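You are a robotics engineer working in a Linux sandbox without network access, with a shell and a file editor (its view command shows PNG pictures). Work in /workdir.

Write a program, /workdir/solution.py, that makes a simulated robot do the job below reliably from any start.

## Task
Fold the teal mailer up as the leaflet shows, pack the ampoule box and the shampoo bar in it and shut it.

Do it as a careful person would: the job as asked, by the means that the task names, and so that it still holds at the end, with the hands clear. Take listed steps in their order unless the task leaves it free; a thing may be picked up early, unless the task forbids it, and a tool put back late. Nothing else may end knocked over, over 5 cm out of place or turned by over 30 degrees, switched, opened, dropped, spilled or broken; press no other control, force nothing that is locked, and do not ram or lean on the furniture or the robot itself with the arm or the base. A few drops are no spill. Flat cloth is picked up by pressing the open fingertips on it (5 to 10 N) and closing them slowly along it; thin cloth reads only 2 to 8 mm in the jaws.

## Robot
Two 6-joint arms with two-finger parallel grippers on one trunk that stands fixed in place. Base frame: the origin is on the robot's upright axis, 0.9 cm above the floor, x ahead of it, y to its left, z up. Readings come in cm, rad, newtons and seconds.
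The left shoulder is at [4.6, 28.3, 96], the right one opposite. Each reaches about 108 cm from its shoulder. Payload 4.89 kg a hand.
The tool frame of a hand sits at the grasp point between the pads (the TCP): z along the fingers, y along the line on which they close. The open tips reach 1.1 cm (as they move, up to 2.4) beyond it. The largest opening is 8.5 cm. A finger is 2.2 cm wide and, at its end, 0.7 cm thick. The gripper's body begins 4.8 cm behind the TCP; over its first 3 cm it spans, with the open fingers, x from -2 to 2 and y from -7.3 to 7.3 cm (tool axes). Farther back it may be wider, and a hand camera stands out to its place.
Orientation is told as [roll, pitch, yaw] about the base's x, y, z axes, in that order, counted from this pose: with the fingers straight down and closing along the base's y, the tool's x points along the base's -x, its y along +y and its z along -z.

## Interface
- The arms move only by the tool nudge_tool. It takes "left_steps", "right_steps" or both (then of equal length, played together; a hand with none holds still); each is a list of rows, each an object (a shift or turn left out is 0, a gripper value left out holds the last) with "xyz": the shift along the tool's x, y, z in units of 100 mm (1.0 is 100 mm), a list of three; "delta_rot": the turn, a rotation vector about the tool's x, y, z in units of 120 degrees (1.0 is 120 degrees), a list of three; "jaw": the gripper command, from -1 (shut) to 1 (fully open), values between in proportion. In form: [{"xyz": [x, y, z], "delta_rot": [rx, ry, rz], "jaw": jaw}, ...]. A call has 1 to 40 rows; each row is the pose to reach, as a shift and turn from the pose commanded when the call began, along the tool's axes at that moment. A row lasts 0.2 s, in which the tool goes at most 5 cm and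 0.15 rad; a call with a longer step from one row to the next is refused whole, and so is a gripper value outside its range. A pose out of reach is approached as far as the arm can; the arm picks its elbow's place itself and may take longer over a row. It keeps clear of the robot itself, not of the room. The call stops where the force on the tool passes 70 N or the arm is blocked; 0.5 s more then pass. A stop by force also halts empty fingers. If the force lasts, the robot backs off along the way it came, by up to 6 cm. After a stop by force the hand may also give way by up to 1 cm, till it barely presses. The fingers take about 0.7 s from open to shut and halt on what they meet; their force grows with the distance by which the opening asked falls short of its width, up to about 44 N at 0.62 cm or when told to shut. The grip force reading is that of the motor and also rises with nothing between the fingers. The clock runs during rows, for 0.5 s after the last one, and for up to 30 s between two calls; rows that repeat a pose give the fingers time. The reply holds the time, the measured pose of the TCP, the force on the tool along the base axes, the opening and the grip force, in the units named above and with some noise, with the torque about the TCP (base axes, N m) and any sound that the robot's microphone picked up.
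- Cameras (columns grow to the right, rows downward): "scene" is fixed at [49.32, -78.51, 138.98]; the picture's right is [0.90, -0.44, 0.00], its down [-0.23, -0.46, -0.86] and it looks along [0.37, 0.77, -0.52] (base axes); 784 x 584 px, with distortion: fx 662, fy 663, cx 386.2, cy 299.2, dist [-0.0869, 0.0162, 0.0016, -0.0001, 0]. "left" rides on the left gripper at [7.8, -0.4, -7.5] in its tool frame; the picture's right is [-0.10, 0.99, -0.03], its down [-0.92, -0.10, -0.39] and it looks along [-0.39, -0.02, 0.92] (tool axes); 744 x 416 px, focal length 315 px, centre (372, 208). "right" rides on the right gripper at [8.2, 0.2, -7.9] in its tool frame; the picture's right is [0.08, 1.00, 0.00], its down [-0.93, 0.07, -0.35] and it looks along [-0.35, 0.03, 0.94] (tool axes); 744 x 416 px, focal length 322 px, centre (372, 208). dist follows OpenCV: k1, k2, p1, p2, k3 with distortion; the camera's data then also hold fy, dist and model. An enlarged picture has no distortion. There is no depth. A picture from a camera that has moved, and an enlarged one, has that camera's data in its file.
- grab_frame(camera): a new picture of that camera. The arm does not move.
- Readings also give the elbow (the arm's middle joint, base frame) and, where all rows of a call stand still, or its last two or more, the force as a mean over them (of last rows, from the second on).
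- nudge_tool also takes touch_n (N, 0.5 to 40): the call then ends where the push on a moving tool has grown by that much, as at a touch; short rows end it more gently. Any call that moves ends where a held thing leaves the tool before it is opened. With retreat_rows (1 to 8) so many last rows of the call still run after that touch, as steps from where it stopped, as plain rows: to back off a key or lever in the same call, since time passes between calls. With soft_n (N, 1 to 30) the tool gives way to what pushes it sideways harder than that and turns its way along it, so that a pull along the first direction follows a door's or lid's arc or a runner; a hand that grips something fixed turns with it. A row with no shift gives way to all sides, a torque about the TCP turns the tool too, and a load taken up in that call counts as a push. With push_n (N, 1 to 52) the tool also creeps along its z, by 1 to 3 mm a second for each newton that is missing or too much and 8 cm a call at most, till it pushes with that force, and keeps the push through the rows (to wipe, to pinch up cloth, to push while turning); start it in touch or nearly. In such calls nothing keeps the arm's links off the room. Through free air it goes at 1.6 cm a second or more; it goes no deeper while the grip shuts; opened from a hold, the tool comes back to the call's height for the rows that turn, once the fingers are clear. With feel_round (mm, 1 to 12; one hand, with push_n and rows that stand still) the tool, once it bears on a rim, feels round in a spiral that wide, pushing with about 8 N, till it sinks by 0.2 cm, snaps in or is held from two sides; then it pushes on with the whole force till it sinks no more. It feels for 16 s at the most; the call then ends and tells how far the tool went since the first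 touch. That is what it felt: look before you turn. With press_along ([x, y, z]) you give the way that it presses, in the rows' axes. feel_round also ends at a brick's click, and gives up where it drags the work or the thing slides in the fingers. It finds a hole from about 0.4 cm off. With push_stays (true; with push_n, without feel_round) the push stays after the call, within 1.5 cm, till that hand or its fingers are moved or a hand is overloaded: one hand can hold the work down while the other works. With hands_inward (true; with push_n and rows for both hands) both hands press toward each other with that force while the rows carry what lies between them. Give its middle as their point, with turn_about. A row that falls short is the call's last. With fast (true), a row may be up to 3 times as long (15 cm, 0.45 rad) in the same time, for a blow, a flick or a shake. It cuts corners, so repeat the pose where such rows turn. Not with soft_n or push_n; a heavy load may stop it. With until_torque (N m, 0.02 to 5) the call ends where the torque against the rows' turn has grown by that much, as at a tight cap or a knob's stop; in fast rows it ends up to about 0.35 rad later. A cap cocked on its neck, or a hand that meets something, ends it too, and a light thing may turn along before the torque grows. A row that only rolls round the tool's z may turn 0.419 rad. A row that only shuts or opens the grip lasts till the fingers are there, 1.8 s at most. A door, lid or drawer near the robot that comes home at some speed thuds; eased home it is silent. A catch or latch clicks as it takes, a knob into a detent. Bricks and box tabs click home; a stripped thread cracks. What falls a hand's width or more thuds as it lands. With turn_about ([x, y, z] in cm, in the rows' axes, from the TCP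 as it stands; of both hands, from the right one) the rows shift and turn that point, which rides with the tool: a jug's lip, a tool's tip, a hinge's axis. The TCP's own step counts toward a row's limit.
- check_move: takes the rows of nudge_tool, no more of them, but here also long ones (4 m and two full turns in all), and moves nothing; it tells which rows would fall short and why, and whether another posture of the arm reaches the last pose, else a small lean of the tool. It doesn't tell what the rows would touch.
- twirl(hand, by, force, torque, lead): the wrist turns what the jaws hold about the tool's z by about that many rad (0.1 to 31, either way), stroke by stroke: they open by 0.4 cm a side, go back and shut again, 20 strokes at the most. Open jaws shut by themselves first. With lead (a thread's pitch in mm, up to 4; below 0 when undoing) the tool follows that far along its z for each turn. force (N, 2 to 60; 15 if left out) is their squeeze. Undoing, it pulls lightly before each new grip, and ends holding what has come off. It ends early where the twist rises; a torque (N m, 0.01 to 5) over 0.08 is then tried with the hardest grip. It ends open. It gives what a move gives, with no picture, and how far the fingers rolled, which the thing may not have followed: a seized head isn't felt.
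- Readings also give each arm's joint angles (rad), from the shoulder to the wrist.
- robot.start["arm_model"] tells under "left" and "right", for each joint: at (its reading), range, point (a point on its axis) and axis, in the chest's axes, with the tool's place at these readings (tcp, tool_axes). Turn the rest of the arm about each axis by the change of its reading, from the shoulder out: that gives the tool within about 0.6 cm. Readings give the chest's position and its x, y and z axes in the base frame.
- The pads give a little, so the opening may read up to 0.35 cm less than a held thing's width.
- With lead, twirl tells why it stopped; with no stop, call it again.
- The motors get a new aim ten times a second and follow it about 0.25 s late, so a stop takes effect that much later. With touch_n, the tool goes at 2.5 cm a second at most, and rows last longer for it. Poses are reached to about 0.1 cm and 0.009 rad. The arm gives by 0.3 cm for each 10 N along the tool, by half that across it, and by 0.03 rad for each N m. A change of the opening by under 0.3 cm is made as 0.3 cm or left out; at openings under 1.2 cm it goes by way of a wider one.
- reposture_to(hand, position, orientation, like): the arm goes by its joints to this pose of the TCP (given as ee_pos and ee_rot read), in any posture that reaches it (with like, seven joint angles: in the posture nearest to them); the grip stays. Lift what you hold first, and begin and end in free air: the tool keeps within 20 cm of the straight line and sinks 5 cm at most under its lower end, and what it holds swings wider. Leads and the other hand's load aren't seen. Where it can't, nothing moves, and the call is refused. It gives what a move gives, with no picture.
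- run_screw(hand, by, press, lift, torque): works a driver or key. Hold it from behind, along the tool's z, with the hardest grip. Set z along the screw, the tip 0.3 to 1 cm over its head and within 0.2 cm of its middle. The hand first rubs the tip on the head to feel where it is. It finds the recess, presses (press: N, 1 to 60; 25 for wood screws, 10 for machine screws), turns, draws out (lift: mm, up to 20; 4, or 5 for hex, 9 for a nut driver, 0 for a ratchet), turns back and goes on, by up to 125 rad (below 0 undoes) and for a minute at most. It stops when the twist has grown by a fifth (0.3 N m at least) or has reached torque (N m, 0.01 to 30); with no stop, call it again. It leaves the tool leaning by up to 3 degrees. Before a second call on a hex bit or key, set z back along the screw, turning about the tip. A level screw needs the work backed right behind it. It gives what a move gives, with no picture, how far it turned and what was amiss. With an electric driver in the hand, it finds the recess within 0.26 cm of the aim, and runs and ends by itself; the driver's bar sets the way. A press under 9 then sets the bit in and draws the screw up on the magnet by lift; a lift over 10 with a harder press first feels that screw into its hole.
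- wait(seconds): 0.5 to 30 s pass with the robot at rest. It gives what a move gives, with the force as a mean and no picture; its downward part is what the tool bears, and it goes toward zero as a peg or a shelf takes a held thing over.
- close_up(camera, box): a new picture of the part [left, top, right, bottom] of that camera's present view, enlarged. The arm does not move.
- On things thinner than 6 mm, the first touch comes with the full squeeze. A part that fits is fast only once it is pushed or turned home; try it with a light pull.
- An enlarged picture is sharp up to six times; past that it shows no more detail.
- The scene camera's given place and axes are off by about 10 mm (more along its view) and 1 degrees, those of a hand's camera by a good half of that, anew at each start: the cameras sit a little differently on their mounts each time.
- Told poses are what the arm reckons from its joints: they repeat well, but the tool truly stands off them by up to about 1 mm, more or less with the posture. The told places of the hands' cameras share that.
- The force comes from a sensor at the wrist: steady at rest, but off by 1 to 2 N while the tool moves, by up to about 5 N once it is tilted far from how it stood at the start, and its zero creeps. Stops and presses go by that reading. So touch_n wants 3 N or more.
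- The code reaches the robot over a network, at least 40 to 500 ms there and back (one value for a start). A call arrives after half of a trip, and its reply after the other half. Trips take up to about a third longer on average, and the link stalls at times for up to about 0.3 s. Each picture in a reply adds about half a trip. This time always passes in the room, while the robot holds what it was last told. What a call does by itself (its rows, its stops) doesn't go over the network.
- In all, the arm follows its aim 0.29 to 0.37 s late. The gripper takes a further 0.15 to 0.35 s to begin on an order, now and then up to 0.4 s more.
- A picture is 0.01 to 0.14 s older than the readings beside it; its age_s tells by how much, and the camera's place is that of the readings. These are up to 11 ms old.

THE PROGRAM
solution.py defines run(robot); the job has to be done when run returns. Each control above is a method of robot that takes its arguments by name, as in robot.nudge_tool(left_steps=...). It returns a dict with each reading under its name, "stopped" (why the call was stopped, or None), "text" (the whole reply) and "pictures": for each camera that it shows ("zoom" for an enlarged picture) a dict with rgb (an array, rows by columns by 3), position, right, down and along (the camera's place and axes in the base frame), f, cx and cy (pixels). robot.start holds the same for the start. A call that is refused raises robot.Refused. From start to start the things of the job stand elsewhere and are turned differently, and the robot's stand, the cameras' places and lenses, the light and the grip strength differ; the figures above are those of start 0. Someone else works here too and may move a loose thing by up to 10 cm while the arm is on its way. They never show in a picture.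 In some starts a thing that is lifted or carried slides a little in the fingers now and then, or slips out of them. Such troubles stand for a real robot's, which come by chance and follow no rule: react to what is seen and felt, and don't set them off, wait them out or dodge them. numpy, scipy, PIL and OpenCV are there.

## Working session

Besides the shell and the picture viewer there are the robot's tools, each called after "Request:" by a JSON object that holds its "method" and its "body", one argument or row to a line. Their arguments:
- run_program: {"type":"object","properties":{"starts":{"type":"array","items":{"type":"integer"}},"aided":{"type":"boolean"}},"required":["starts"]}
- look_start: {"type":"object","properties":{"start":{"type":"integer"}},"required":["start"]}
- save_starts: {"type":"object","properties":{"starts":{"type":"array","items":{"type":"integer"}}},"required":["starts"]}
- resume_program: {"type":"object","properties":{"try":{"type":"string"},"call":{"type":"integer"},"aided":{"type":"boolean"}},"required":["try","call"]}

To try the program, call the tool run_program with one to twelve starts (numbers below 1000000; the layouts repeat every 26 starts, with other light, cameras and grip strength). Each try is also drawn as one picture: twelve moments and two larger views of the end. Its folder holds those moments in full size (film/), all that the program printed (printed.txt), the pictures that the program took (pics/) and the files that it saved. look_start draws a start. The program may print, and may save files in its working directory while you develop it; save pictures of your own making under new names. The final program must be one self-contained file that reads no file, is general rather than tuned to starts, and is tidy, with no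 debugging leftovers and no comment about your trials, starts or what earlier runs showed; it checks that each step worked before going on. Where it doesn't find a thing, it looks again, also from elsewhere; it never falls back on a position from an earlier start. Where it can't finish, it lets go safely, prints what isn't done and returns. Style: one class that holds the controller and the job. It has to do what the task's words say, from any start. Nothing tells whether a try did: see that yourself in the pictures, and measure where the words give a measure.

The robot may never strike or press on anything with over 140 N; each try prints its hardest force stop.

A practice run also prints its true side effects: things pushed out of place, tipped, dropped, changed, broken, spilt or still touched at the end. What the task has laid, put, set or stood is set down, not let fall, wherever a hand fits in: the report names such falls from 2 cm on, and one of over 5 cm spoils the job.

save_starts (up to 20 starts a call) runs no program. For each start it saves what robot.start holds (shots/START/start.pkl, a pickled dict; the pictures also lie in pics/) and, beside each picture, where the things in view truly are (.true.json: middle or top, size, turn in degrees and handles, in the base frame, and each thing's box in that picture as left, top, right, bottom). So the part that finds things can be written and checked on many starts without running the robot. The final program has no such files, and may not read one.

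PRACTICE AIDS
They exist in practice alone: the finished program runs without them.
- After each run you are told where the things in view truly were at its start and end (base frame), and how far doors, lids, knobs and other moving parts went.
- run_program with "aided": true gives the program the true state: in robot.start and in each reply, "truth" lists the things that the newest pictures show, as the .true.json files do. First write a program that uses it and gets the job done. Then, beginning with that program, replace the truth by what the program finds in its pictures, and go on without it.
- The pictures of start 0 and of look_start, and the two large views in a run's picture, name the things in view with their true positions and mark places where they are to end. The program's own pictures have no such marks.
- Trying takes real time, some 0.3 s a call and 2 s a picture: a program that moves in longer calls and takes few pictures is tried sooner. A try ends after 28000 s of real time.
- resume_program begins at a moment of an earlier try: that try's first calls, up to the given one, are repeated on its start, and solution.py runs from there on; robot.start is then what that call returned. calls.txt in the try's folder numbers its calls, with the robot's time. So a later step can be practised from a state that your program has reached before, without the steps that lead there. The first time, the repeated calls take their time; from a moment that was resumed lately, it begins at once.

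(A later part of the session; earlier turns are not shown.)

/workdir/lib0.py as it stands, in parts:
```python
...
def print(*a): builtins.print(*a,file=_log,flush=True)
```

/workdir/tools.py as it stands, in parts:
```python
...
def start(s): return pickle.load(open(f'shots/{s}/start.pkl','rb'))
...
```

Request:
{"method": "run_program", "body": {
  "starts": [4],
  "aided": true
}}

```text
start 4: the program crashed; ended at 44 s after 20 calls; force stops 0; side effects: none; picture: runs/010_start4/film.png
truly, at the start (base frame, cm): teal mailer middle [74.2, 13.7, 78.0], turned -92.0 degrees; ampoule box middle [93.2, -12.1, 79.6], turned -48.0 degrees; teal mailer inside top [74.6, 13.6, 78.1], turned -92.0 degrees; shampoo bar middle [78.0, -14.4, 79.6], turned -22.0 degrees; teal mailer left front ear middle [66.1, 25.2, 78.0], turned to -0.0 degrees (shut 90.0, open 0.0); teal mailer left wall top middle [74.9, 29.8, 78.0], turned to 0.0 degrees (shut 90.0, open 0.0); teal mailer left inner wall middle [75.1, 33.4, 78.0], turned to 0.0 degrees (shut 90.0, open 0.0); teal mailer left outer wall middle [74.7, 26.1, 78.0], turned to -0.0 degrees (shut 90.0, open 0.0); teal mailer front wall middle [65.5, 14.0, 78.0], turned to 0.0 degrees (shut 90.0, open 0.0); teal mailer left back ear middle [83.3, 24.5, 78.0], turned to 0.0 degrees (shut 90.0, open 0.0); teal mailer back wall middle [82.9, 13.3, 78.0], turned to -0.0 degrees (shut 90.0, open 0.0); teal mailer left lid wing middle [91.9, 23.3, 78.0], turned to 0.0 degrees (shut 90.0, open 0.0); teal mailer right front ear middle [65.1, 2.8, 78.0], turned to -0.0 degrees (shut 90.0, open 0.0); teal mailer right outer wall middle [73.7, 1.2, 78.0], turned to -0.0 degrees (shut 90.0, open 0.0);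 teal mailer lid middle [91.5, 12.9, 78.0], turned to -0.0 degrees (shut 90.0, open 0.0); teal mailer right back ear middle [82.3, 2.1, 78.0], turned to 0.0 degrees (shut 90.0, open 0.0)
truly, at the end (base frame, cm): teal mailer middle [69.2, 23.0, 78.0], turned 9.0 degrees; ampoule box middle [93.2, -12.1, 79.6], turned -48.0 degrees; teal mailer inside top [69.1, 23.3, 78.1], turned 9.0 degrees; shampoo bar middle [78.0, -14.4, 79.6], turned -22.0 degrees; teal mailer left front ear middle [59.2, 14.7, 81.0], turned to -1.1 degrees (shut 90.0, open 0.0); teal mailer left outer wall middle [56.9, 20.9, 77.9], turned to -1.0 degrees (shut 90.0, open 0.0); teal mailer front wall middle [70.3, 16.6, 81.1], turned to 71.4 degrees (shut 90.0, open 0.0); teal mailer left wall top middle [53.3, 20.3, 77.9], turned to 0.0 degrees (shut 90.0, open 0.0); teal mailer left inner wall middle [49.7, 19.7, 77.8], turned to 0.0 degrees (shut 90.0, open 0.0); teal mailer left back ear middle [56.8, 29.6, 78.0], turned to 0.1 degrees (shut 90.0, open 0.0); teal mailer back wall middle [67.8, 31.6, 78.0], turned to 0.1 degrees (shut 90.0, open 0.0); teal mailer right front ear middle [81.3, 18.4, 81.0], turned to -1.1 degrees (shut 90.0, open 0.0); teal mailer left lid wing middle [56.1, 38.3, 78.0], turned to 0.1 degrees (shut 90.0, open 0.0); teal mailer right outer wall middle [81.5, 25.0, 78.0], turned to 0.1 degrees (shut 90.0, open 0.0); teal mailer lid middle [66.4, 40.0, 78.0], turned to 0.3 degrees (shut 90.0, open 0.0); teal mailer right back ear middle [78.8, 33.3, 78.0], turned to 0.1 degrees (shut 90.0, open 0.0)
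truly, parts that move: teal mailer left front ear turns from 90 (shut) to 0 (open) degrees: -0 at the start, -8.5 to -0 on the way, -1.1 at the end; teal mailer left wall top turns from 90 (shut) to 0 (open) degrees: 0 at the start, 0 to 0 on the way, 0 at the end; teal mailer left inner wall turns from 90 (shut) to 0 (open) degrees: 0 at the start, 0 to 0 on the way, 0 at the end; teal mailer left outer wall turns from 90 (shut) to 0 (open) degrees: -0 at the start, -1 to 0.1 on the way, -1 at the end; teal mailer front wall turns from 90 (shut) to 0 (open) degrees: 0 at the start, 0 to 139.8 on the way, 71.4 at the end; teal mailer left back ear turns from 90 (shut) to 0 (open) degrees: 0 at the start, 0 to 0.1 on the way, 0.1 at the end; teal mailer back wall turns from 90 (shut) to 0 (open) degrees: -0 at the start, -0 to 2 on the way, 0.1 at the end; teal mailer left lid wing turns from 90 (shut) to 0 (open) degrees: 0 at the start, 0 to 0.1 on the way, 0.1 at the end
Traceback (most recent call last):
  File "solution.py", line 481, in run
    j.raise_back_wall((j.size[1]/2-2,y0+3,0)); j.note('back',1)
    ~~~~~~~~~~~~~~~~~^^^^^^^^^^^^^^^^^^^^^^^^
  File "solution.py", line 389, in raise_back_wall
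    self.take_flat(ear, hold)
    ~~~~~~~~~~~~~~^^^^^^^^^^^
  File "solution.py", line 350, in take_flat
    self.travel(LEFT, pose(10 * Z) @ backed(goal, 8), flipped=True, opening=2.0)
    ~~~~~~~~~~~^^^^^^^^^^^^^^^^^^^^^^^^^^^^^^^^^^^^^^^^^^^^^^^^^^^^^^^^^^^^^^^^^
  File "solution.py", line 282, in travel
    raise RuntimeError(f"the {HAND[side]} hand can't reach {np.round(goal[:3, 3])}")
RuntimeError: the left hand can't reach [49. 35. 88.]
```

```bash
cd /workdir; ./lg; ./zm 2 600
```

```text
runs/010_start4
[18.2        10.8         6.62125555]
dragged t11.8 L[0,0,0]o8.5 R[0,0,0]o8.5 | [67.3, 14.5, 78.0] -4/0 
flipped t18.6 L[-2,4,2]o8.5 R[0,0,0]o8.5 | [67.3, 14.5, 78.0] -4/0 
overbent t36.8 L[0,0,6]o0.3 R[0,0,0]o8.5 | [69.1, 22.9, 78.2] 100/2 front=140 back=2 Lfe=-8 Rfe=-4
neutral t39.7 L[-1,2,1]o0.3 R[0,0,0]o8.5 | [69.2, 23.0, 78.1] 99/1 front=79
front t44.0 L[-1,1,1]o3.0 R[0,0,0]o8.5 | [69.2, 23.0, 78.0] 99/0 front=71
```

```bash
cd /workdir && ls -la . src runs | head -80
```

```text
.:
total 100
drwxr-xr-x  8 agent agent  4096 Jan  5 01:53 .
drwxr-xr-x 22 root  root   4096 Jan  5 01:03 ..
-rw-r--r--  1 agent agent   733 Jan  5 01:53 build.py
-rw-r--r--  1 agent agent  1176 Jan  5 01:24 kin.py
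-rwxr-xr-x  1 agent agent   139 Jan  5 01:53 lg
-rw-r--r--  1 agent agent  4136 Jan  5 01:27 lib0.py
-rw-r--r--  1 agent agent     0 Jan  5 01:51 log.txt
-rw-r--r--  1 agent agent   665 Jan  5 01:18 mont.py
drwxr-xr-x  2 agent agent  4096 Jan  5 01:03 pics
drwxr-xr-x 10 agent agent  4096 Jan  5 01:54 runs
drwxr-xr-x 28 agent agent  4096 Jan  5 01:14 shots
-rw-r--r--  1 agent agent 22043 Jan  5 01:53 solution.py
drwxr-xr-x  2 agent agent  4096 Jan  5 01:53 src
drwxr-xr-x  3 agent agent  4096 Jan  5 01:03 start0
-rw-r--r--  1 agent agent   473 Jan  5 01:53 t_ik.py
-rw-r--r--  1 agent agent  1282 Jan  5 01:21 tools.py
drwxr-xr-x  2 agent agent  4096 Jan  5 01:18 view
-rw-r--r--  1 agent agent   709 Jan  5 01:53 x1.py
-rwxr-xr-x  1 agent agent   129 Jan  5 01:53 zm

runs:
total 40
drwxr-xr-x 10 agent agent 4096 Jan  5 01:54 .
drwxr-xr-x  8 agent agent 4096 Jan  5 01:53 ..
drwxr-xr-x  4 agent agent 4096 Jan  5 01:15 003_start4
drwxr-xr-x  4 agent agent 4096 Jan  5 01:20 004_start4
drwxr-xr-x  4 agent agent 4096 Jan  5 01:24 005_start4
drwxr-xr-x  4 agent agent 4096 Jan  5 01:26 006_start4
drwxr-xr-x  4 agent agent 4096 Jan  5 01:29 007_start4
drwxr-xr-x  4 agent agent 4096 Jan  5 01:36 008_start4
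drwxr-xr-x  4 agent agent 4096 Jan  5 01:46 009_start4
drwxr-xr-x  4 agent agent 4096 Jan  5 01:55 010_start4

src:
total 40
drwxr-xr-x 2 agent agent 4096 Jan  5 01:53 .
drwxr-xr-x 8 agent agent 4096 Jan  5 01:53 ..
-rw-r--r-- 1 agent agent 7803 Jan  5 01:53 a_geom.py
-rw-r--r-- 1 agent agent 5120 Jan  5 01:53 c_motion.py
-rw-r--r-- 1 agent agent 4214 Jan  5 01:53 dev.py
-rw-r--r-- 1 agent agent 4185 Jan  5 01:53 e_walls.py
```

```bash
cd /workdir && cat src/a_geom.py src/c_motion.py
```

```text
"""Fold a roll-end mailer, pack the ampoule box and the shampoo bar in it and shut it.

Lengths are in cm and angles in degrees. The mailer's own frame sits in the middle of its
bottom: X points to the back wall, Y to the left side wall and Z up. A side is +1 (left) or
-1 (right), and each hand works on the side of the same sign.
"""
import cv2
import numpy as np
from scipy.optimize import least_squares
from scipy.spatial.transform import Rotation

X, Y, Z = np.eye(3)
LEFT, RIGHT = 1, -1
HAND = {LEFT: "left", RIGHT: "right"}
FINGERS_DOWN = np.diag([-1.0, 1.0, -1.0])
CARD = 0.28
TIP = 2.4
PAD_HALF_WIDTH = 1.1
PAD_THICKNESS = 0.7
FULL_OPENING = 8.5


# ---------------------------------------------------------------- geometry

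def unit(v):
    v = np.asarray(v, float)
    return v / np.linalg.norm(v)


def sind(angle):
    return np.sin(np.radians(angle))


def cosd(angle):
    return np.cos(np.radians(angle))


def turn(axis, angle):
    x, y, z = unit(axis)
    k = np.array([[0, -z, y], [z, 0, -x], [-y, x, 0]])
    return np.eye(3) + sind(angle) * k + (1 - cosd(angle)) * k @ k


def rotvec(matrix):
    return Rotation.from_matrix(matrix).as_rotvec()


def pose(position=(0, 0, 0), axes=np.eye(3)):
    t = np.eye(4)
    t[:3, :3], t[:3, 3] = axes, position
    return t


def turn_about(point, axis, angle):
    axes = turn(axis, angle)
    return pose(point - axes @ point, axes)


def apply(t, points):
    return np.asarray(points, float) @ t[:3, :3].T + t[:3, 3]


def blend(a, b, share):
    swing = Rotation.from_rotvec(share * rotvec(a[:3, :3].T @ b[:3, :3])).as_matrix()
    return pose(a[:3, 3] + share * (b[:3, 3] - a[:3, 3]), a[:3, :3] @ swing)


def sweep(start, end, step):
    return np.linspace(start, end, int(np.ceil(abs(end - start) / step)) + 1)


def tool_axes(along, camera_side):
    """Axes of a tool whose fingers point `along`, with its camera toward `camera_side`."""
    z = unit(along)
    x = unit(camera_side - z * (camera_side @ z))
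    return np.column_stack([x, np.cross(z, x), z])


def tip_reach(opening):
    """How far the finger tips stand beyond the TCP at this opening."""
    return np.sqrt(5.75 ** 2 - (opening / 2 - 0.55) ** 2) - 3.32


def tip_pose(tip, axes, opening=0.0):
    return pose(tip - axes[:, 2] * tip_reach(opening), axes)


def backed(t, distance):
    return t @ pose(-distance * Z)


# ---------------------------------------------------------------- the blank

def blank_panels(length, width, height):
    """The die cut, flat: name -> (parent, point on the crease, way the panel runs, outline)."""
    a, b, h = width / 2, length / 2, height
    ear_y, wing_y, flap_y = b - 0.33, b - 1.12, b - 1.62
    lid_x = a + h
    flap_x = lid_x + width - 0.35
    ear, wing, flap = 0.45 * width, h - 0.95, h - 0.65
    tall = h - 0.27

    def both(half):
        return half + [(x, -y) for x, y in half[::-1]]

    corner = [(flap_x + flap - 2 + 2 * sind(t), flap_y - 2 + 2 * cosd(t)) for t in (0, 30, 60, 90)]
    panels = {
        "base": (None, 0 * X, X, both([(-a, b), (a, b)])),
        "front": ("base", -a * X, -X, both([(-a - h, ear_y), (-a, ear_y)])),
        "back": ("base", a * X, X, both([(a, ear_y), (lid_x, ear_y)])),
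        "lid": ("back", lid_x * X, X, both([(lid_x, wing_y), (flap_x, wing_y)])),
        "flap": ("lid", flap_x * X, X, both([(flap_x, flap_y)] + corner)),
    }
    ear_cut = [(0.27, 0), (0.27, ear), (0.75 * tall, ear), (tall - 0.16, ear / 2), (tall, 0)]
    wing_cut = [(0.028, 0), (0.042, 0.2), (0.085, 0.39), (0.16, 0.57), (0.27, 0.76),
                (0.435, 1), (0.705, 1), (0.895, 0)]
    for s in (LEFT, RIGHT):
        rim, roll = b + h, b + h + 0.68
        foot = roll + h - 0.3
        for wall, way in (("front", -1), ("back", 1)):
            panels[wall + " ear", s] = (wall, s * ear_y * Y, s * Y,
                                        [(way * (a + u), s * (ear_y + v)) for u, v in ear_cut])
        for name, parent, y0, y1, x0, x1 in (("outer", "base", b, rim, a + 0.12, a + 0.12),
                                             ("top", "outer", rim, roll, a - 0.3, a - 0.3),
                                             ("inner", "top", roll, foot, a - 0.3, a - 0.6)):
            outline = [(-x0, s * y0), (x0, s * y0), (x1, s * y1), (-x1, s * y1)]
            panels[name, s] = (parent if name == "outer" else (parent, s), s * y0 * Y, s * Y, outline)
        panels["wing", s] = ("lid", s * wing_y * Y, s * Y,
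                             [(lid_x + u * width, s * (wing_y + v * wing)) for u, v in wing_cut])
    return {name: (parent, crease, way, np.c_[outline, np.zeros(len(outline))])
            for name, (parent, crease, way, outline) in panels.items()}


def panel_poses(panels, base, folds):
    """For each panel, the map from the flat blank to the base frame."""
    poses = {"base": base}
    for name, (parent, crease, way, _) in panels.items():
        if parent is not None:
            poses[name] = poses[parent] @ turn_about(crease, (way[1], -way[0], 0), folds.get(name, 0.0))
    return poses


# ---------------------------------------------------------------- the arms

def arm_chain(model, chest):
    joints = [0, 1, 3, 4, 5, 6]
    chain = {key: np.array(model[key], float)[joints] for key in ("at", "range", "point", "axis")}
    chain["point"] += chest
    chain["axis"] /= np.linalg.norm(chain["axis"], axis=1)[:, None]
    chain["tool"] = pose(np.add(model["tcp"], chest), np.array(model["tool_axes"]).T)
    return chain


def arm_forward(chain, joints):
    """The tool's pose, and a point on each joint's axis with that axis."""
    turns = Rotation.from_rotvec(chain["axis"] * (joints - chain["at"])[:, None]).as_matrix()
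    t, points, axes = np.eye(4), [], []
    for point, axis, axes_turn in zip(chain["point"], chain["axis"], turns):
        points.append(apply(t, point))
        axes.append(t[:3, :3] @ axis)
        t = t @ pose(point - axes_turn @ point, axes_turn)
    return t @ chain["tool"], np.array(points), np.array(axes)


def arm_inverse(chain, target, flipped=False):
    """Elbow-up joint angles for a pose, with the wrist as at the start or flipped; else None."""
    base, shoulder, elbow, wrist, hub, flange = chain["point"]
    across = chain["axis"][1]
    upper, fore = (np.linalg.norm(np.cross(d, across)) for d in (elbow - shoulder, wrist - elbow))
    offset = (hub - base) @ across
    along = target[:3, 2]
    centre = target[:3, 3] - along * ((chain["tool"][:3, 3] - hub) @ chain["tool"][:3, 2]) - base
    span = np.hypot(*centre[:2])
    if span < abs(offset) + 5:
        return None
    heading = np.arctan2(centre[1], centre[0]) - np.arcsin(offset / span)
    ahead = np.array([np.cos(heading), np.sin(heading), 0])
    side = np.cross(Z, ahead)
    link = np.cross(along, side) * (-1 if flipped else 1)
    if np.linalg.norm(link) < 0.12:
        return None
    link = unit(link)
    to_wrist = centre - link * abs((flange - hub) @ chain["axis"][4])
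    out, up = to_wrist @ ahead, to_wrist[2]
    bend_cos = (out ** 2 + up ** 2 - upper ** 2 - fore ** 2) / (2 * upper * fore)
    if not -0.95 < bend_cos < 0.975:
        return None
    bend = np.arccos(bend_cos)
    lift = np.arctan2(out, up) - np.arctan2(fore * np.sin(bend), upper + fore * bend_cos)
    low = chain["range"][3, 0]
    pitch = (lift + bend + np.arctan2(link[2], link @ ahead) - low) % (2 * np.pi) + low
    mirror = chain["axis"][0, 2]
    swing = np.arccos(mirror * along @ side) * (-1 if flipped else 1)
    joints = np.array([mirror * heading, lift, bend, pitch, swing, 0.0])
    reached, _, axes = arm_forward(chain, joints)
    joints[5] = rotvec(target[:3, :3] @ reached[:3, :3].T) @ axes[5]
    inside = (joints > chain["range"][:, 0] + 0.02) & (joints < chain["range"][:, 1] - 0.02)
    return joints if inside.all() else None


class MailerJob:
    """The controller of both arms and the steps of the job."""

    def __init__(self, robot):
        self.robot = robot
        self.reading = robot.start
        chest = np.array(robot.start["chest position"])
        self.chain = {s: arm_chain(robot.start["arm_model"][HAND[s]], chest) for s in HAND}
        self.aim = {s: self.tool(s) for s in HAND}
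        self.bench = None
        self.size = None
        self.panels = None
        self.base = None
        self.folds = {}

    # ------------------------------------------------------------ readings

    def read(self, side, name):
        return np.array(self.reading[f"{HAND[side]}_{name}"], float)

    def tool(self, side):
        axes = Rotation.from_euler("xyz", self.read(side, "ee_rot")).as_matrix() @ FINGERS_DOWN
        return pose(self.read(side, "ee_pos"), axes)

    def joints(self, side):
        return np.delete(self.read(side, "joint angles"), 2)

    def flipped(self, side):
        return bool(self.joints(side)[4] < 0)

    def reaches(self, side, poses, flipped=False):
        return all(arm_inverse(self.chain[side], t, flipped) is not None for t in poses)

    # ------------------------------------------------------------ motion

    def follow(self, side, poses, step=3.0, swing=8.0, opening=None, rest=0, **options):
        """Move through the poses in rows of at most `step` cm and `swing` degrees.

        Returns False where the move was stopped on the way.
        """
        path = [self.aim[side]]
        for goal in poses:
            last = path[-1]
            count = max(np.linalg.norm(goal[:3, 3] - last[:3, 3]) / step, 1e-6,
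                        np.degrees(np.linalg.norm(rotvec(last[:3, :3].T @ goal[:3, :3]))) / swing)
            count = int(np.ceil(count))
            path += [blend(last, goal, (i + 1) / count) for i in range(count)]
        path = path[1:] + [path[-1]] * rest
        for first in range(0, len(path), 40):
            part = path[first:first + 40]
            rows = []
            for goal in part:
                shift = np.linalg.inv(self.aim[side]) @ goal
                row = {"xyz": (shift[:3, 3] / 10).tolist(),
                       "delta_rot": (np.degrees(rotvec(shift[:3, :3])) / 120).tolist()}
                if opening is not None:
                    row["jaw"] = float(np.clip(2 * opening / FULL_OPENING - 1, -1, 1))
                rows.append(row)
            self.reading = self.robot.nudge_tool(**{HAND[side] + "_steps": rows}, **options)
            exact = not (self.reading["stopped"] or "push_n" in options or "out of reach" in self.reading["text"])
            self.aim[side] = part[-1] if exact else self.tool(side)
            if self.reading["stopped"]:
                return False
        return True

    def move(self, side, *poses, **options):
        if not self.follow(side, poses, **options):
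            raise RuntimeError(f"the {HAND[side]} hand was stopped on its way")

    def grip(self, side, opening):
        self.follow(side, [], opening=opening, rest=1)
        return float(self.read(side, "opening"))

    def shifted(self, side, shift):
        return pose(shift) @ self.aim[side]

    def travel(self, side, goal, flipped=False, opening=None):
        """Go straight through free air, turning the way that the joints' ranges allow."""
        chain, start = self.chain[side], self.joints(side)
        end = arm_inverse(chain, goal, flipped)
        if end is None:
            raise RuntimeError(f"the {HAND[side]} hand can't reach {np.round(goal[:3, 3])}")
        if flipped != self.flipped(side):
            angles = Rotation.from_matrix(goal[:3, :3] @ FINGERS_DOWN).as_euler("xyz")
            self.reading = self.robot.reposture_to(hand=HAND[side], position=goal[:3, 3].tolist(),
                                                   orientation=angles.tolist(), like=np.insert(end, 2, 0).tolist())
            path = [goal]
        else:
            path = []
            for share in np.linspace(0, 1, int(np.abs(end - start).max() / 0.4) + 2)[1:]:
                path.append(blend(self.tool(side), goal, share))
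                path[-1][:3, :3] = arm_forward(chain, start + share * (end - start))[0][:3, :3]
            path[-1] = goal
        self.aim[side] = self.tool(side)
        self.move(side, *path, step=4.5, swing=8.4, opening=opening)

    # ------------------------------------------------------------ the mailer's state

    def panel(self, name, folds=None, base=None):
        """Where a panel is, or where it would be with these folds and this place of the bottom."""
        base = self.base if base is None else base
        return panel_poses(self.panels, base, {**self.folds, **(folds or {})})[name]

    def on_bench(self, depth, along, heading):
        """A place of the bottom, from the bench's front edge."""
        return self.bench @ pose((depth, along, CARD / 2), turn(Z, heading))

    def bench_place(self, base=None):
        t = np.linalg.inv(self.bench) @ (self.base if base is None else base)
        return t[0, 3], t[1, 3], np.degrees(np.arctan2(t[1, 0], t[0, 0]))
```

```bash
cd /workdir && cat src/e_walls.py src/dev.py x1.py build.py tools.py
```

```text
    # ------------------------------------------------------------ front and back wall

    def front_wall_hold(self):
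        """A slanting grip on the front wall's left end, on the flat blank."""
        length, width, height = self.size
        slant = np.clip(45 + self.bench_place()[2], 25, 40)
        tip = np.array([-width / 2 - height + 3.6, length / 2 - 3.0, 0])
        return tip_pose(tip, tool_axes(cosd(slant) * X - sind(slant) * Y, -Y))

    def back_ear_hold(self):
        """A slanting grip on the left back ear that keeps clear of the lid's wing."""
        length, width, height = self.size
        tip = np.array([width / 2 + 2.3, length / 2 - 0.33 + min(height - 5.1, 0.45 * width - 2.9), 0])
        return tip_pose(tip, tool_axes(-X - Y, Y - X))

    def slide_blank(self, shift):
        """Press the open finger tips on the bottom and drag the flat blank along."""
        axes = tool_axes(-Z, -self.base[:3, 0])
        spot = tip_pose(apply(self.base, (self.size[1] / 2 - 2, 0, CARD / 2)), axes, FULL_OPENING)
        self.travel(LEFT, pose(4 * Z) @ spot, opening=FULL_OPENING)
        self.move(LEFT, pose(0.1 * Z) @ spot, step=1.5)
        self.follow(LEFT, [], rest=5, push_n=6)
        self.follow(LEFT, [self.shifted(LEFT, shift)], step=0.8, push_n=6)
        self.move(LEFT, self.shifted(LEFT, 8 * Z))

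    def overhang_front_wall(self):
        for _ in range(5):
            tip = apply(np.linalg.inv(self.bench) @ self.base @ self.front_wall_hold(), TIP * Z)
            if tip[0] < -1.3:
                return
            pull = 1.15 * (tip[0] + 2.2)
            self.slide_blank(self.bench[:3, :3] @ (-pull, 0.3 * pull, 0))
            self.locate()
        raise RuntimeError("the blank doesn't slide to the bench's edge")

    def take_flat(self, name, hold):
        """Grip a panel that lies flat over the bench's edge."""
        goal = self.panel(name) @ hold
        self.travel(LEFT, pose(10 * Z) @ backed(goal, 8), flipped=True, opening=2.0)
        self.move(LEFT, backed(goal, 8))
        self.aim[LEFT] = self.tool(LEFT)
        self.move(LEFT, goal, step=1.2)
        if not 0.1 < self.grip(LEFT, 0.0) < 0.6:
            raise RuntimeError("the card isn't between the fingers")

    def steer(self, name, hold, wall, states, step=2.0):
        """Lead the held mailer through states (depth, along, heading, the wall's fold)."""
        now = np.array([*self.bench_place(), self.folds.get(wall, 0.0)])
        path = []
        for state in np.array(states, float):
            count = int(np.ceil(np.max(np.abs(state - now) / (step, step, 6, 6))))
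            for *place, fold in np.linspace(now, state, count + 1)[1:]:
                self.base, self.folds[wall] = self.on_bench(*place), fold
                path.append(pose(0.25 * Z) @ self.panel(name) @ hold)
            now = state
        self.move(LEFT, *path)

    def let_go_of(self, side, back=8.0):
        self.move(side, self.shifted(side, -0.15 * Z))
        self.grip(side, 3.0)
        self.move(side, backed(self.aim[side], back), step=2.0)

    def raise_front_wall(self):
        hold = self.front_wall_hold()
        self.take_flat("front", hold)
        depth, along, heading = self.bench_place()
        turned = (self.size[0] / 2 - 0.6, along + 8, 90)
        self.steer("front", hold, "front", [(depth, along, heading, 60), (depth + 2, along + 8, heading, 60),
                                            (*turned, 60), (*turned, 143)])
        self.note("overbent")
        self.steer("front", hold, "front", [(*turned, 80)])
        self.note("neutral")
        self.let_go_of(LEFT)

    def raise_back_wall(self, work_place):
        hold = self.back_ear_hold()
        ear = ("back ear", LEFT)
        self.take_flat(ear, hold)
        self.note("ear held")
        place = self.bench_place()
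        self.steer(ear, hold, "back", [(*place, 60)])
        self.note("60")
        self.steer(ear, hold, "back", [(*place, 143)])
        self.note("overbent", 1)
        self.steer(ear, hold, "back", [(*place, 85), (place[0], place[1], 0, 85), (work_place[0], place[1], 0, 85), (*work_place, 80)])
        self.note("placed")
        self.let_go_of(LEFT)


# ======================= development harness
import pickle, time, base64
_log=open('log.txt','w')
def log(*a): print(*a,file=_log,flush=True)
NAMES={'front wall':'front','back wall':'back','lid':'lid','tuck flap':'flap'}
for _s,_n in HAND.items():
    for _a,_b in (('front ear','front ear'),('back ear','back ear'),('outer wall','outer'),('wall top','top'),('inner wall','inner'),('lid wing','wing')):
        NAMES[f'{_n} {_a}']=(_b,_s)
def short(k): return k if isinstance(k,str) else ('L' if k[1]>0 else 'R')+''.join(w[0] for w in k[0].split())
class Spy:
    def __init__(s,r):
        s.r=r; s.Refused=r.Refused; s.start=dict(r.start); s.T={}; s.n=0; s.up(r.start)
    def up(s,r):
        if 'truth' in r:
            s.fresh=[t['name'].replace('teal mailer ','') for t in r['truth']]
            for n,t in zip(s.fresh,r['truth']): s.T[n]=t
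    def __getattr__(s,name):
        def f(**kw):
            s.n+=1
            r=getattr(s.r,name)(**kw); s.up(r)
            if name in('nudge_tool','reposture_to','wait'):
                extra=[l[:170] for l in r['text'].split('\n') if not l.startswith(('time','left_','right_','chest','left joints','right joints')) and 'changed by as much' not in l]
                if extra: log('  NOTE',r['time'],extra)
            return r
        return f
class Dev(MailerJob):
    def __init__(s,robot,state=None):
        spy=Spy(robot)
        st=pickle.loads(base64.b64decode(state)) if state else {}
        if st: spy.start['arm_model']=st.pop('_arm'); spy.T={**st.pop('_T'),**spy.T}
        aim=st.pop('aim',None); st.pop('chain',None)
        super().__init__(spy); s.__dict__.update(st)
        if aim: s.aim=aim; s.panels=blank_panels(*s.size) if s.size is not None else None
        else: s.scam={k:v for k,v in robot.start['pictures']['scene'].items() if k!='rgb'}
    def mark(s,name):
        s.reading=s.robot.wait(seconds=.5)
        d={k:v for k,v in s.__dict__.items() if k not in('robot','reading','panels')}; d['_arm']=s.robot.start['arm_model']; d['_T']=s.robot.T
        pickle.dump(d,open(f'mark_{name}.pkl','wb')); log('MARK',name,s.reading['time'])
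    def true_state(s):
        T=s.robot.T; m=T['teal mailer']
        folds={NAMES[n]:t['now'] for n,t in T.items() if n in NAMES}
        if not hasattr(s,'tsize'):
            k='left' if 'left wall top' in T else 'right'
            H=(np.linalg.norm(np.subtract(T[k+' inner wall']['handles'][0],m['centre']))-m['size'][0]/2+.12)/2 if k+' inner wall' in T else 6.9
            s.tsize=np.array([m['size'][0],m['size'][1],H])
        P=blank_panels(*s.tsize); L,W,H=s.tsize
        def res(v):
            B=pose(v[:3],turn(Z,v[3])); po=panel_poses(P,B,folds); r=list(v[:3]-m['centre'])+[.1*((v[3]-m['yaw']-90+180)%360-180)]
            for n in s.robot.fresh:
                if n in NAMES and not isinstance(NAMES[n],str) and NAMES[n][0] in('outer','top','inner'):
                    r+=list((apply(po[NAMES[n]],P[NAMES[n]][1])-T[n]['pivot'])[:2])
            return r
        v=least_squares(res,np.r_[m['centre'],m['yaw']+90]).x
        return pose(v[:3],turn(Z,v[3])),folds
    def cheat(s):
        s.base,s.folds=s.true_state(); s.size=s.tsize; s.panels=blank_panels(*s.size)
    def shot(s,size=42,at=None):
        cam=s.scam; P=(np.array(s.robot.T['teal mailer']['centre']) if s.robot.T else s.base[:3,3])+[0,0,6] if at is None else at
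        d=P-cam['position']; z=d@cam['along']; u=cam['cx']+cam['f']*(d@cam['right'])/z; v=cam['cy']+cam['f']*(d@cam['down'])/z; k=cam['f']*size/z/2
        u=np.clip(u,k,784-k); v=np.clip(v,.75*k,584-.75*k)
        s.robot.close_up(camera='scene',box=[int(max(0,u-k)),int(max(0,v-.75*k)),int(min(784,u+k)),int(min(584,v+.75*k))])
    def note(s,tag,pic=0):
        if pic: s.shot()
        T=s.robot.T; r=s.reading; txt=f"{tag} t{r['time']} "+' '.join(f"{h[0].upper()}{np.round(r[h+'_force']).astype(int).tolist()}o{r[h+'_opening']:.1f}".replace(' ','') for h in('left','right'))
        if T:
            m=T['teal mailer']
            txt+=f" | {m['centre']} {m['yaw']+90:.0f}/{m['tilt']} "+' '.join(f"{short(NAMES[n])}{'=' if n in s.robot.fresh else '~'}{T[n]['now']:.0f}" for n in NAMES if n in T and abs(T[n]['now'])>1.5)
        log(txt)
def run(robot):
    j=Dev(robot,STATE); Dev.locate=Dev.cheat; j.cheat(); log(j.size)
    j.bench=pose((62.46,11.67,j.base[2,3]-CARD/2),turn(Z,9.6))
    y0=j.bench_place()[1]
    j.travel(RIGHT,pose((42,-42,108),FINGERS_DOWN))
    j.overhang_front_wall(); j.note('dragged')
    j.travel(LEFT,pose((50,32,112),FINGERS_DOWN))
    g=j.base@j.front_wall_hold()
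    j.travel(LEFT,pose((50,32,112),g[:3,:3]),flipped=True); j.note('flipped')
    j.raise_front_wall(); j.note('front',1); j.cheat()
    j.raise_back_wall((j.size[1]/2-2,y0+3,0)); j.note('back',1)
    j.travel(LEFT,pose((50,40,115),j.aim[LEFT][:3,:3]),flipped=True)
    j.travel(LEFT,pose((50,40,115),FINGERS_DOWN)); j.note('end',1)
    j.mark('walls')
import sys,glob,base64,re,os
parts=sorted(glob.glob('src/?_*.py'))
src=''.join(open(p).read() for p in parts)
a=sys.argv[1:]
if a and a[0]=='final':
    src=re.sub(r'\n *self\.(note|mark|shot)\(.*','',src)
else:
    state=None
    if len(a)>1:
        d=glob.glob(f'runs/{int(a[1]):03d}_*')[0] if a[1].isdigit() else 'runs/'+a[1]
        state=base64.b64encode(open(f'{d}/mark_{a[2]}.pkl','rb').read()).decode()
        t=[l.split()[2] for l in open(d+'/log.txt') if l.startswith('MARK '+a[2]+' ')][-1]
        print(d,[l.strip() for l in open(d+'/calls.txt') if l.split()[1]==t and 'wait' in l])
    src+=open('src/dev.py').read()+f'\nSTATE={state!r}\n'+open(a[0]).read()
compile(src,'s','exec'); open('solution.py','w').write(src)
import numpy as np, cv2, json, pickle, glob
from PIL import Image
def loadpic(path):
    c=json.load(open(path.replace('.png','.json'))); c['rgb']=np.array(Image.open(path).convert('RGB')); return c
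def project(c,P):
    d=np.asarray(P,float)-np.array(c['position']); z=d@np.array(c['along'])
    x=d@np.array(c['right'])/z; y=d@np.array(c['down'])/z
    if c.get('dist') is not None:
        k1,k2,p1,p2,k3=c['dist']; r2=x*x+y*y; g=1+k1*r2+k2*r2**2+k3*r2**3
        x,y=x*g+2*p1*x*y+p2*(r2+2*x*x), y*g+p1*(r2+2*y*y)+2*p2*x*y
    return np.stack([c['cx']+c['f']*x,c['cy']+c.get('fy',c['f'])*y],-1)
def rectify(c,o,th,xr=(-20,35),yr=(-30,30),s=20):
    X=np.array([np.cos(th),np.sin(th),0]);Y=np.array([-np.sin(th),np.cos(th),0])
    xs=np.arange(xr[1],xr[0],-1/s); ys=np.arange(yr[1],yr[0],-1/s)
    P=np.array(o)+xs[:,None,None]*X+ys[None,:,None]*Y
    uv=(project(c,P)-.5).astype(np.float32)
    return cv2.remap(c['rgb'],uv[...,0],uv[...,1],cv2.INTER_LINEAR)
def truth(s):
    d={}
    for c in ['scene','left','right']:
        for t in json.load(open(f'shots/{s}/pics/000_{c}.true.json'))['things']: d[t['name'].replace('teal mailer ','')]=t
    return d
def start(s): return pickle.load(open(f'shots/{s}/start.pkl','rb'))
def lastrun(): return sorted(glob.glob('runs/*'))[-1]
```

View /workdir/start0/pics/000_scene.png

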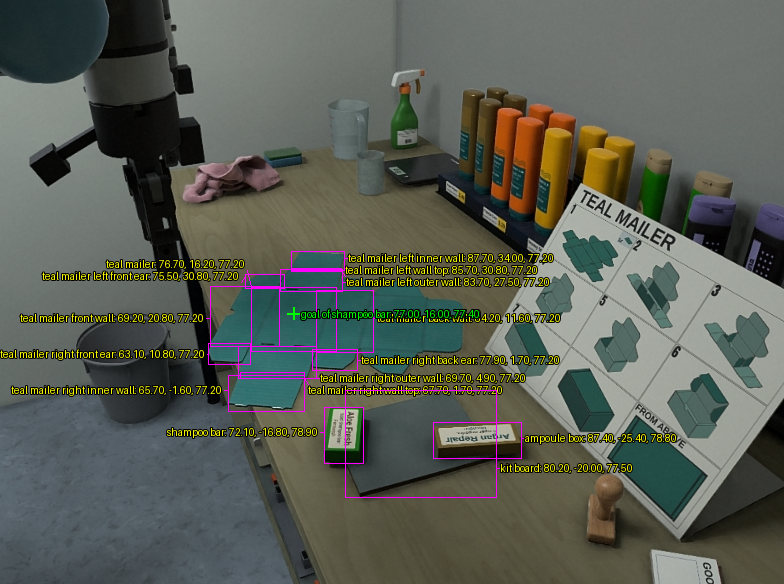

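```bash
cd /workdir && ls runs/010_start4 runs/010_start4/pics runs/010_start4/film; cat runs/010_start4/log.txt; cat runs/010_start4/calls.txt; cat runs/010_start4/printed.txt | tail -20; python3 -c "
import pickle,numpy as np
s=pickle.load(open('shots/4/start.pkl','rb'))
for k,v in s['arm_model']['left'].items(): print(k,v)
"
```

```text
runs/010_start4:
calls.txt
film
film.png
log.txt
pics
printed.txt
solution.py

runs/010_start4/film:
00_0s.png
01_6s.png
02_6s.png
03_12s.png
04_18s.png
05_18s.png
06_24s.png
07_24s.png
08_35s.png
09_41s.png
10_41s.png
11_44s.png

runs/010_start4/pics:
000_left.json
000_left.png
000_right.json
000_right.png
000_scene.json
000_scene.png
026_zoom.json
026_zoom.png
[18.2        10.8         6.62125555]
dragged t11.8 L[0,0,0]o8.5 R[0,0,0]o8.5 | [67.3, 14.5, 78.0] -4/0 
flipped t18.6 L[-2,4,2]o8.5 R[0,0,0]o8.5 | [67.3, 14.5, 78.0] -4/0 
overbent t36.8 L[0,0,6]o0.3 R[0,0,0]o8.5 | [69.1, 22.9, 78.2] 100/2 front=140 back=2 Lfe=-8 Rfe=-4
neutral t39.7 L[-1,2,1]o0.3 R[0,0,0]o8.5 | [69.2, 23.0, 78.1] 99/1 front=79
front t44.0 L[-1,1,1]o3.0 R[0,0,0]o8.5 | [69.2, 23.0, 78.0] 99/0 front=71
1 2.0 s nudge_tool
2 4.4 s nudge_tool
3 5.7 s nudge_tool
4 7.5 s nudge_tool
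5 10.5 s nudge_tool
6 11.8 s nudge_tool
7 14.6 s nudge_tool
8 17.6 s reposture_to
9 18.6 s nudge_tool
10 20.5 s nudge_tool
11 22.1 s nudge_tool
12 24.3 s nudge_tool
13 25.8 s nudge_tool
14 34.8 s nudge_tool
15 36.8 s nudge_tool
16 39.7 s nudge_tool
17 40.7 s nudge_tool
18 42.5 s nudge_tool
19 44.0 s nudge_tool
20 44.1 s close_up
Traceback (most recent call last):
  File "solution.py", line 481, in run
    j.raise_back_wall((j.size[1]/2-2,y0+3,0)); j.note('back',1)
    ~~~~~~~~~~~~~~~~~^^^^^^^^^^^^^^^^^^^^^^^^
  File "solution.py", line 389, in raise_back_wall
    self.take_flat(ear, hold)
    ~~~~~~~~~~~~~~^^^^^^^^^^^
  File "solution.py", line 350, in take_flat
    self.travel(LEFT, pose(10 * Z) @ backed(goal, 8), flipped=True, opening=2.0)
    ~~~~~~~~~~~^^^^^^^^^^^^^^^^^^^^^^^^^^^^^^^^^^^^^^^^^^^^^^^^^^^^^^^^^^^^^^^^^
  File "solution.py", line 282, in travel
    raise RuntimeError(f"the {HAND[side]} hand can't reach {np.round(goal[:3, 3])}")
RuntimeError: the left hand can't reach [49. 35. 88.]
at [-0.04677, 0.281, 0.0, 1.58074, 1.86087, 1.57062, -0.04677]
range [[-2.96706, 2.96706], [-1.65806, 1.95477], [0.0, 0.0], [0.03491, 2.86234], [-1.15192, 4.76475], [-2.96706, 2.96706], [-3.05433, 3.05433]]
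point [[6.0, 42.0, 0.0], [6.64, 28.21, 0.0], [6.64, 28.21, 0.0], [17.81, 41.85, 40.83], [55.32, 43.6, 29.59], [55.91, 30.92, 29.59], [65.89, 31.38, 19.58]]
axis [[0.0, 0.0, -1.0], [-0.0467, 0.9989, 0.0], [0.0, 0.0, 0.0], [-0.0467, 0.9989, 0.0], [0.0467, -0.9989, 0.0], [0.9989, 0.0467, -0.0009], [0.0009, 0.0002, 1.0]]
slides [False, False, False, False, False, False, False]
tcp [65.88, 31.38, 5.38]
tool_axes [[-1.0, 0.0, 0.0009], [0.0, 1.0, -0.0002], [-0.0009, -0.0002, -1.0]]
```

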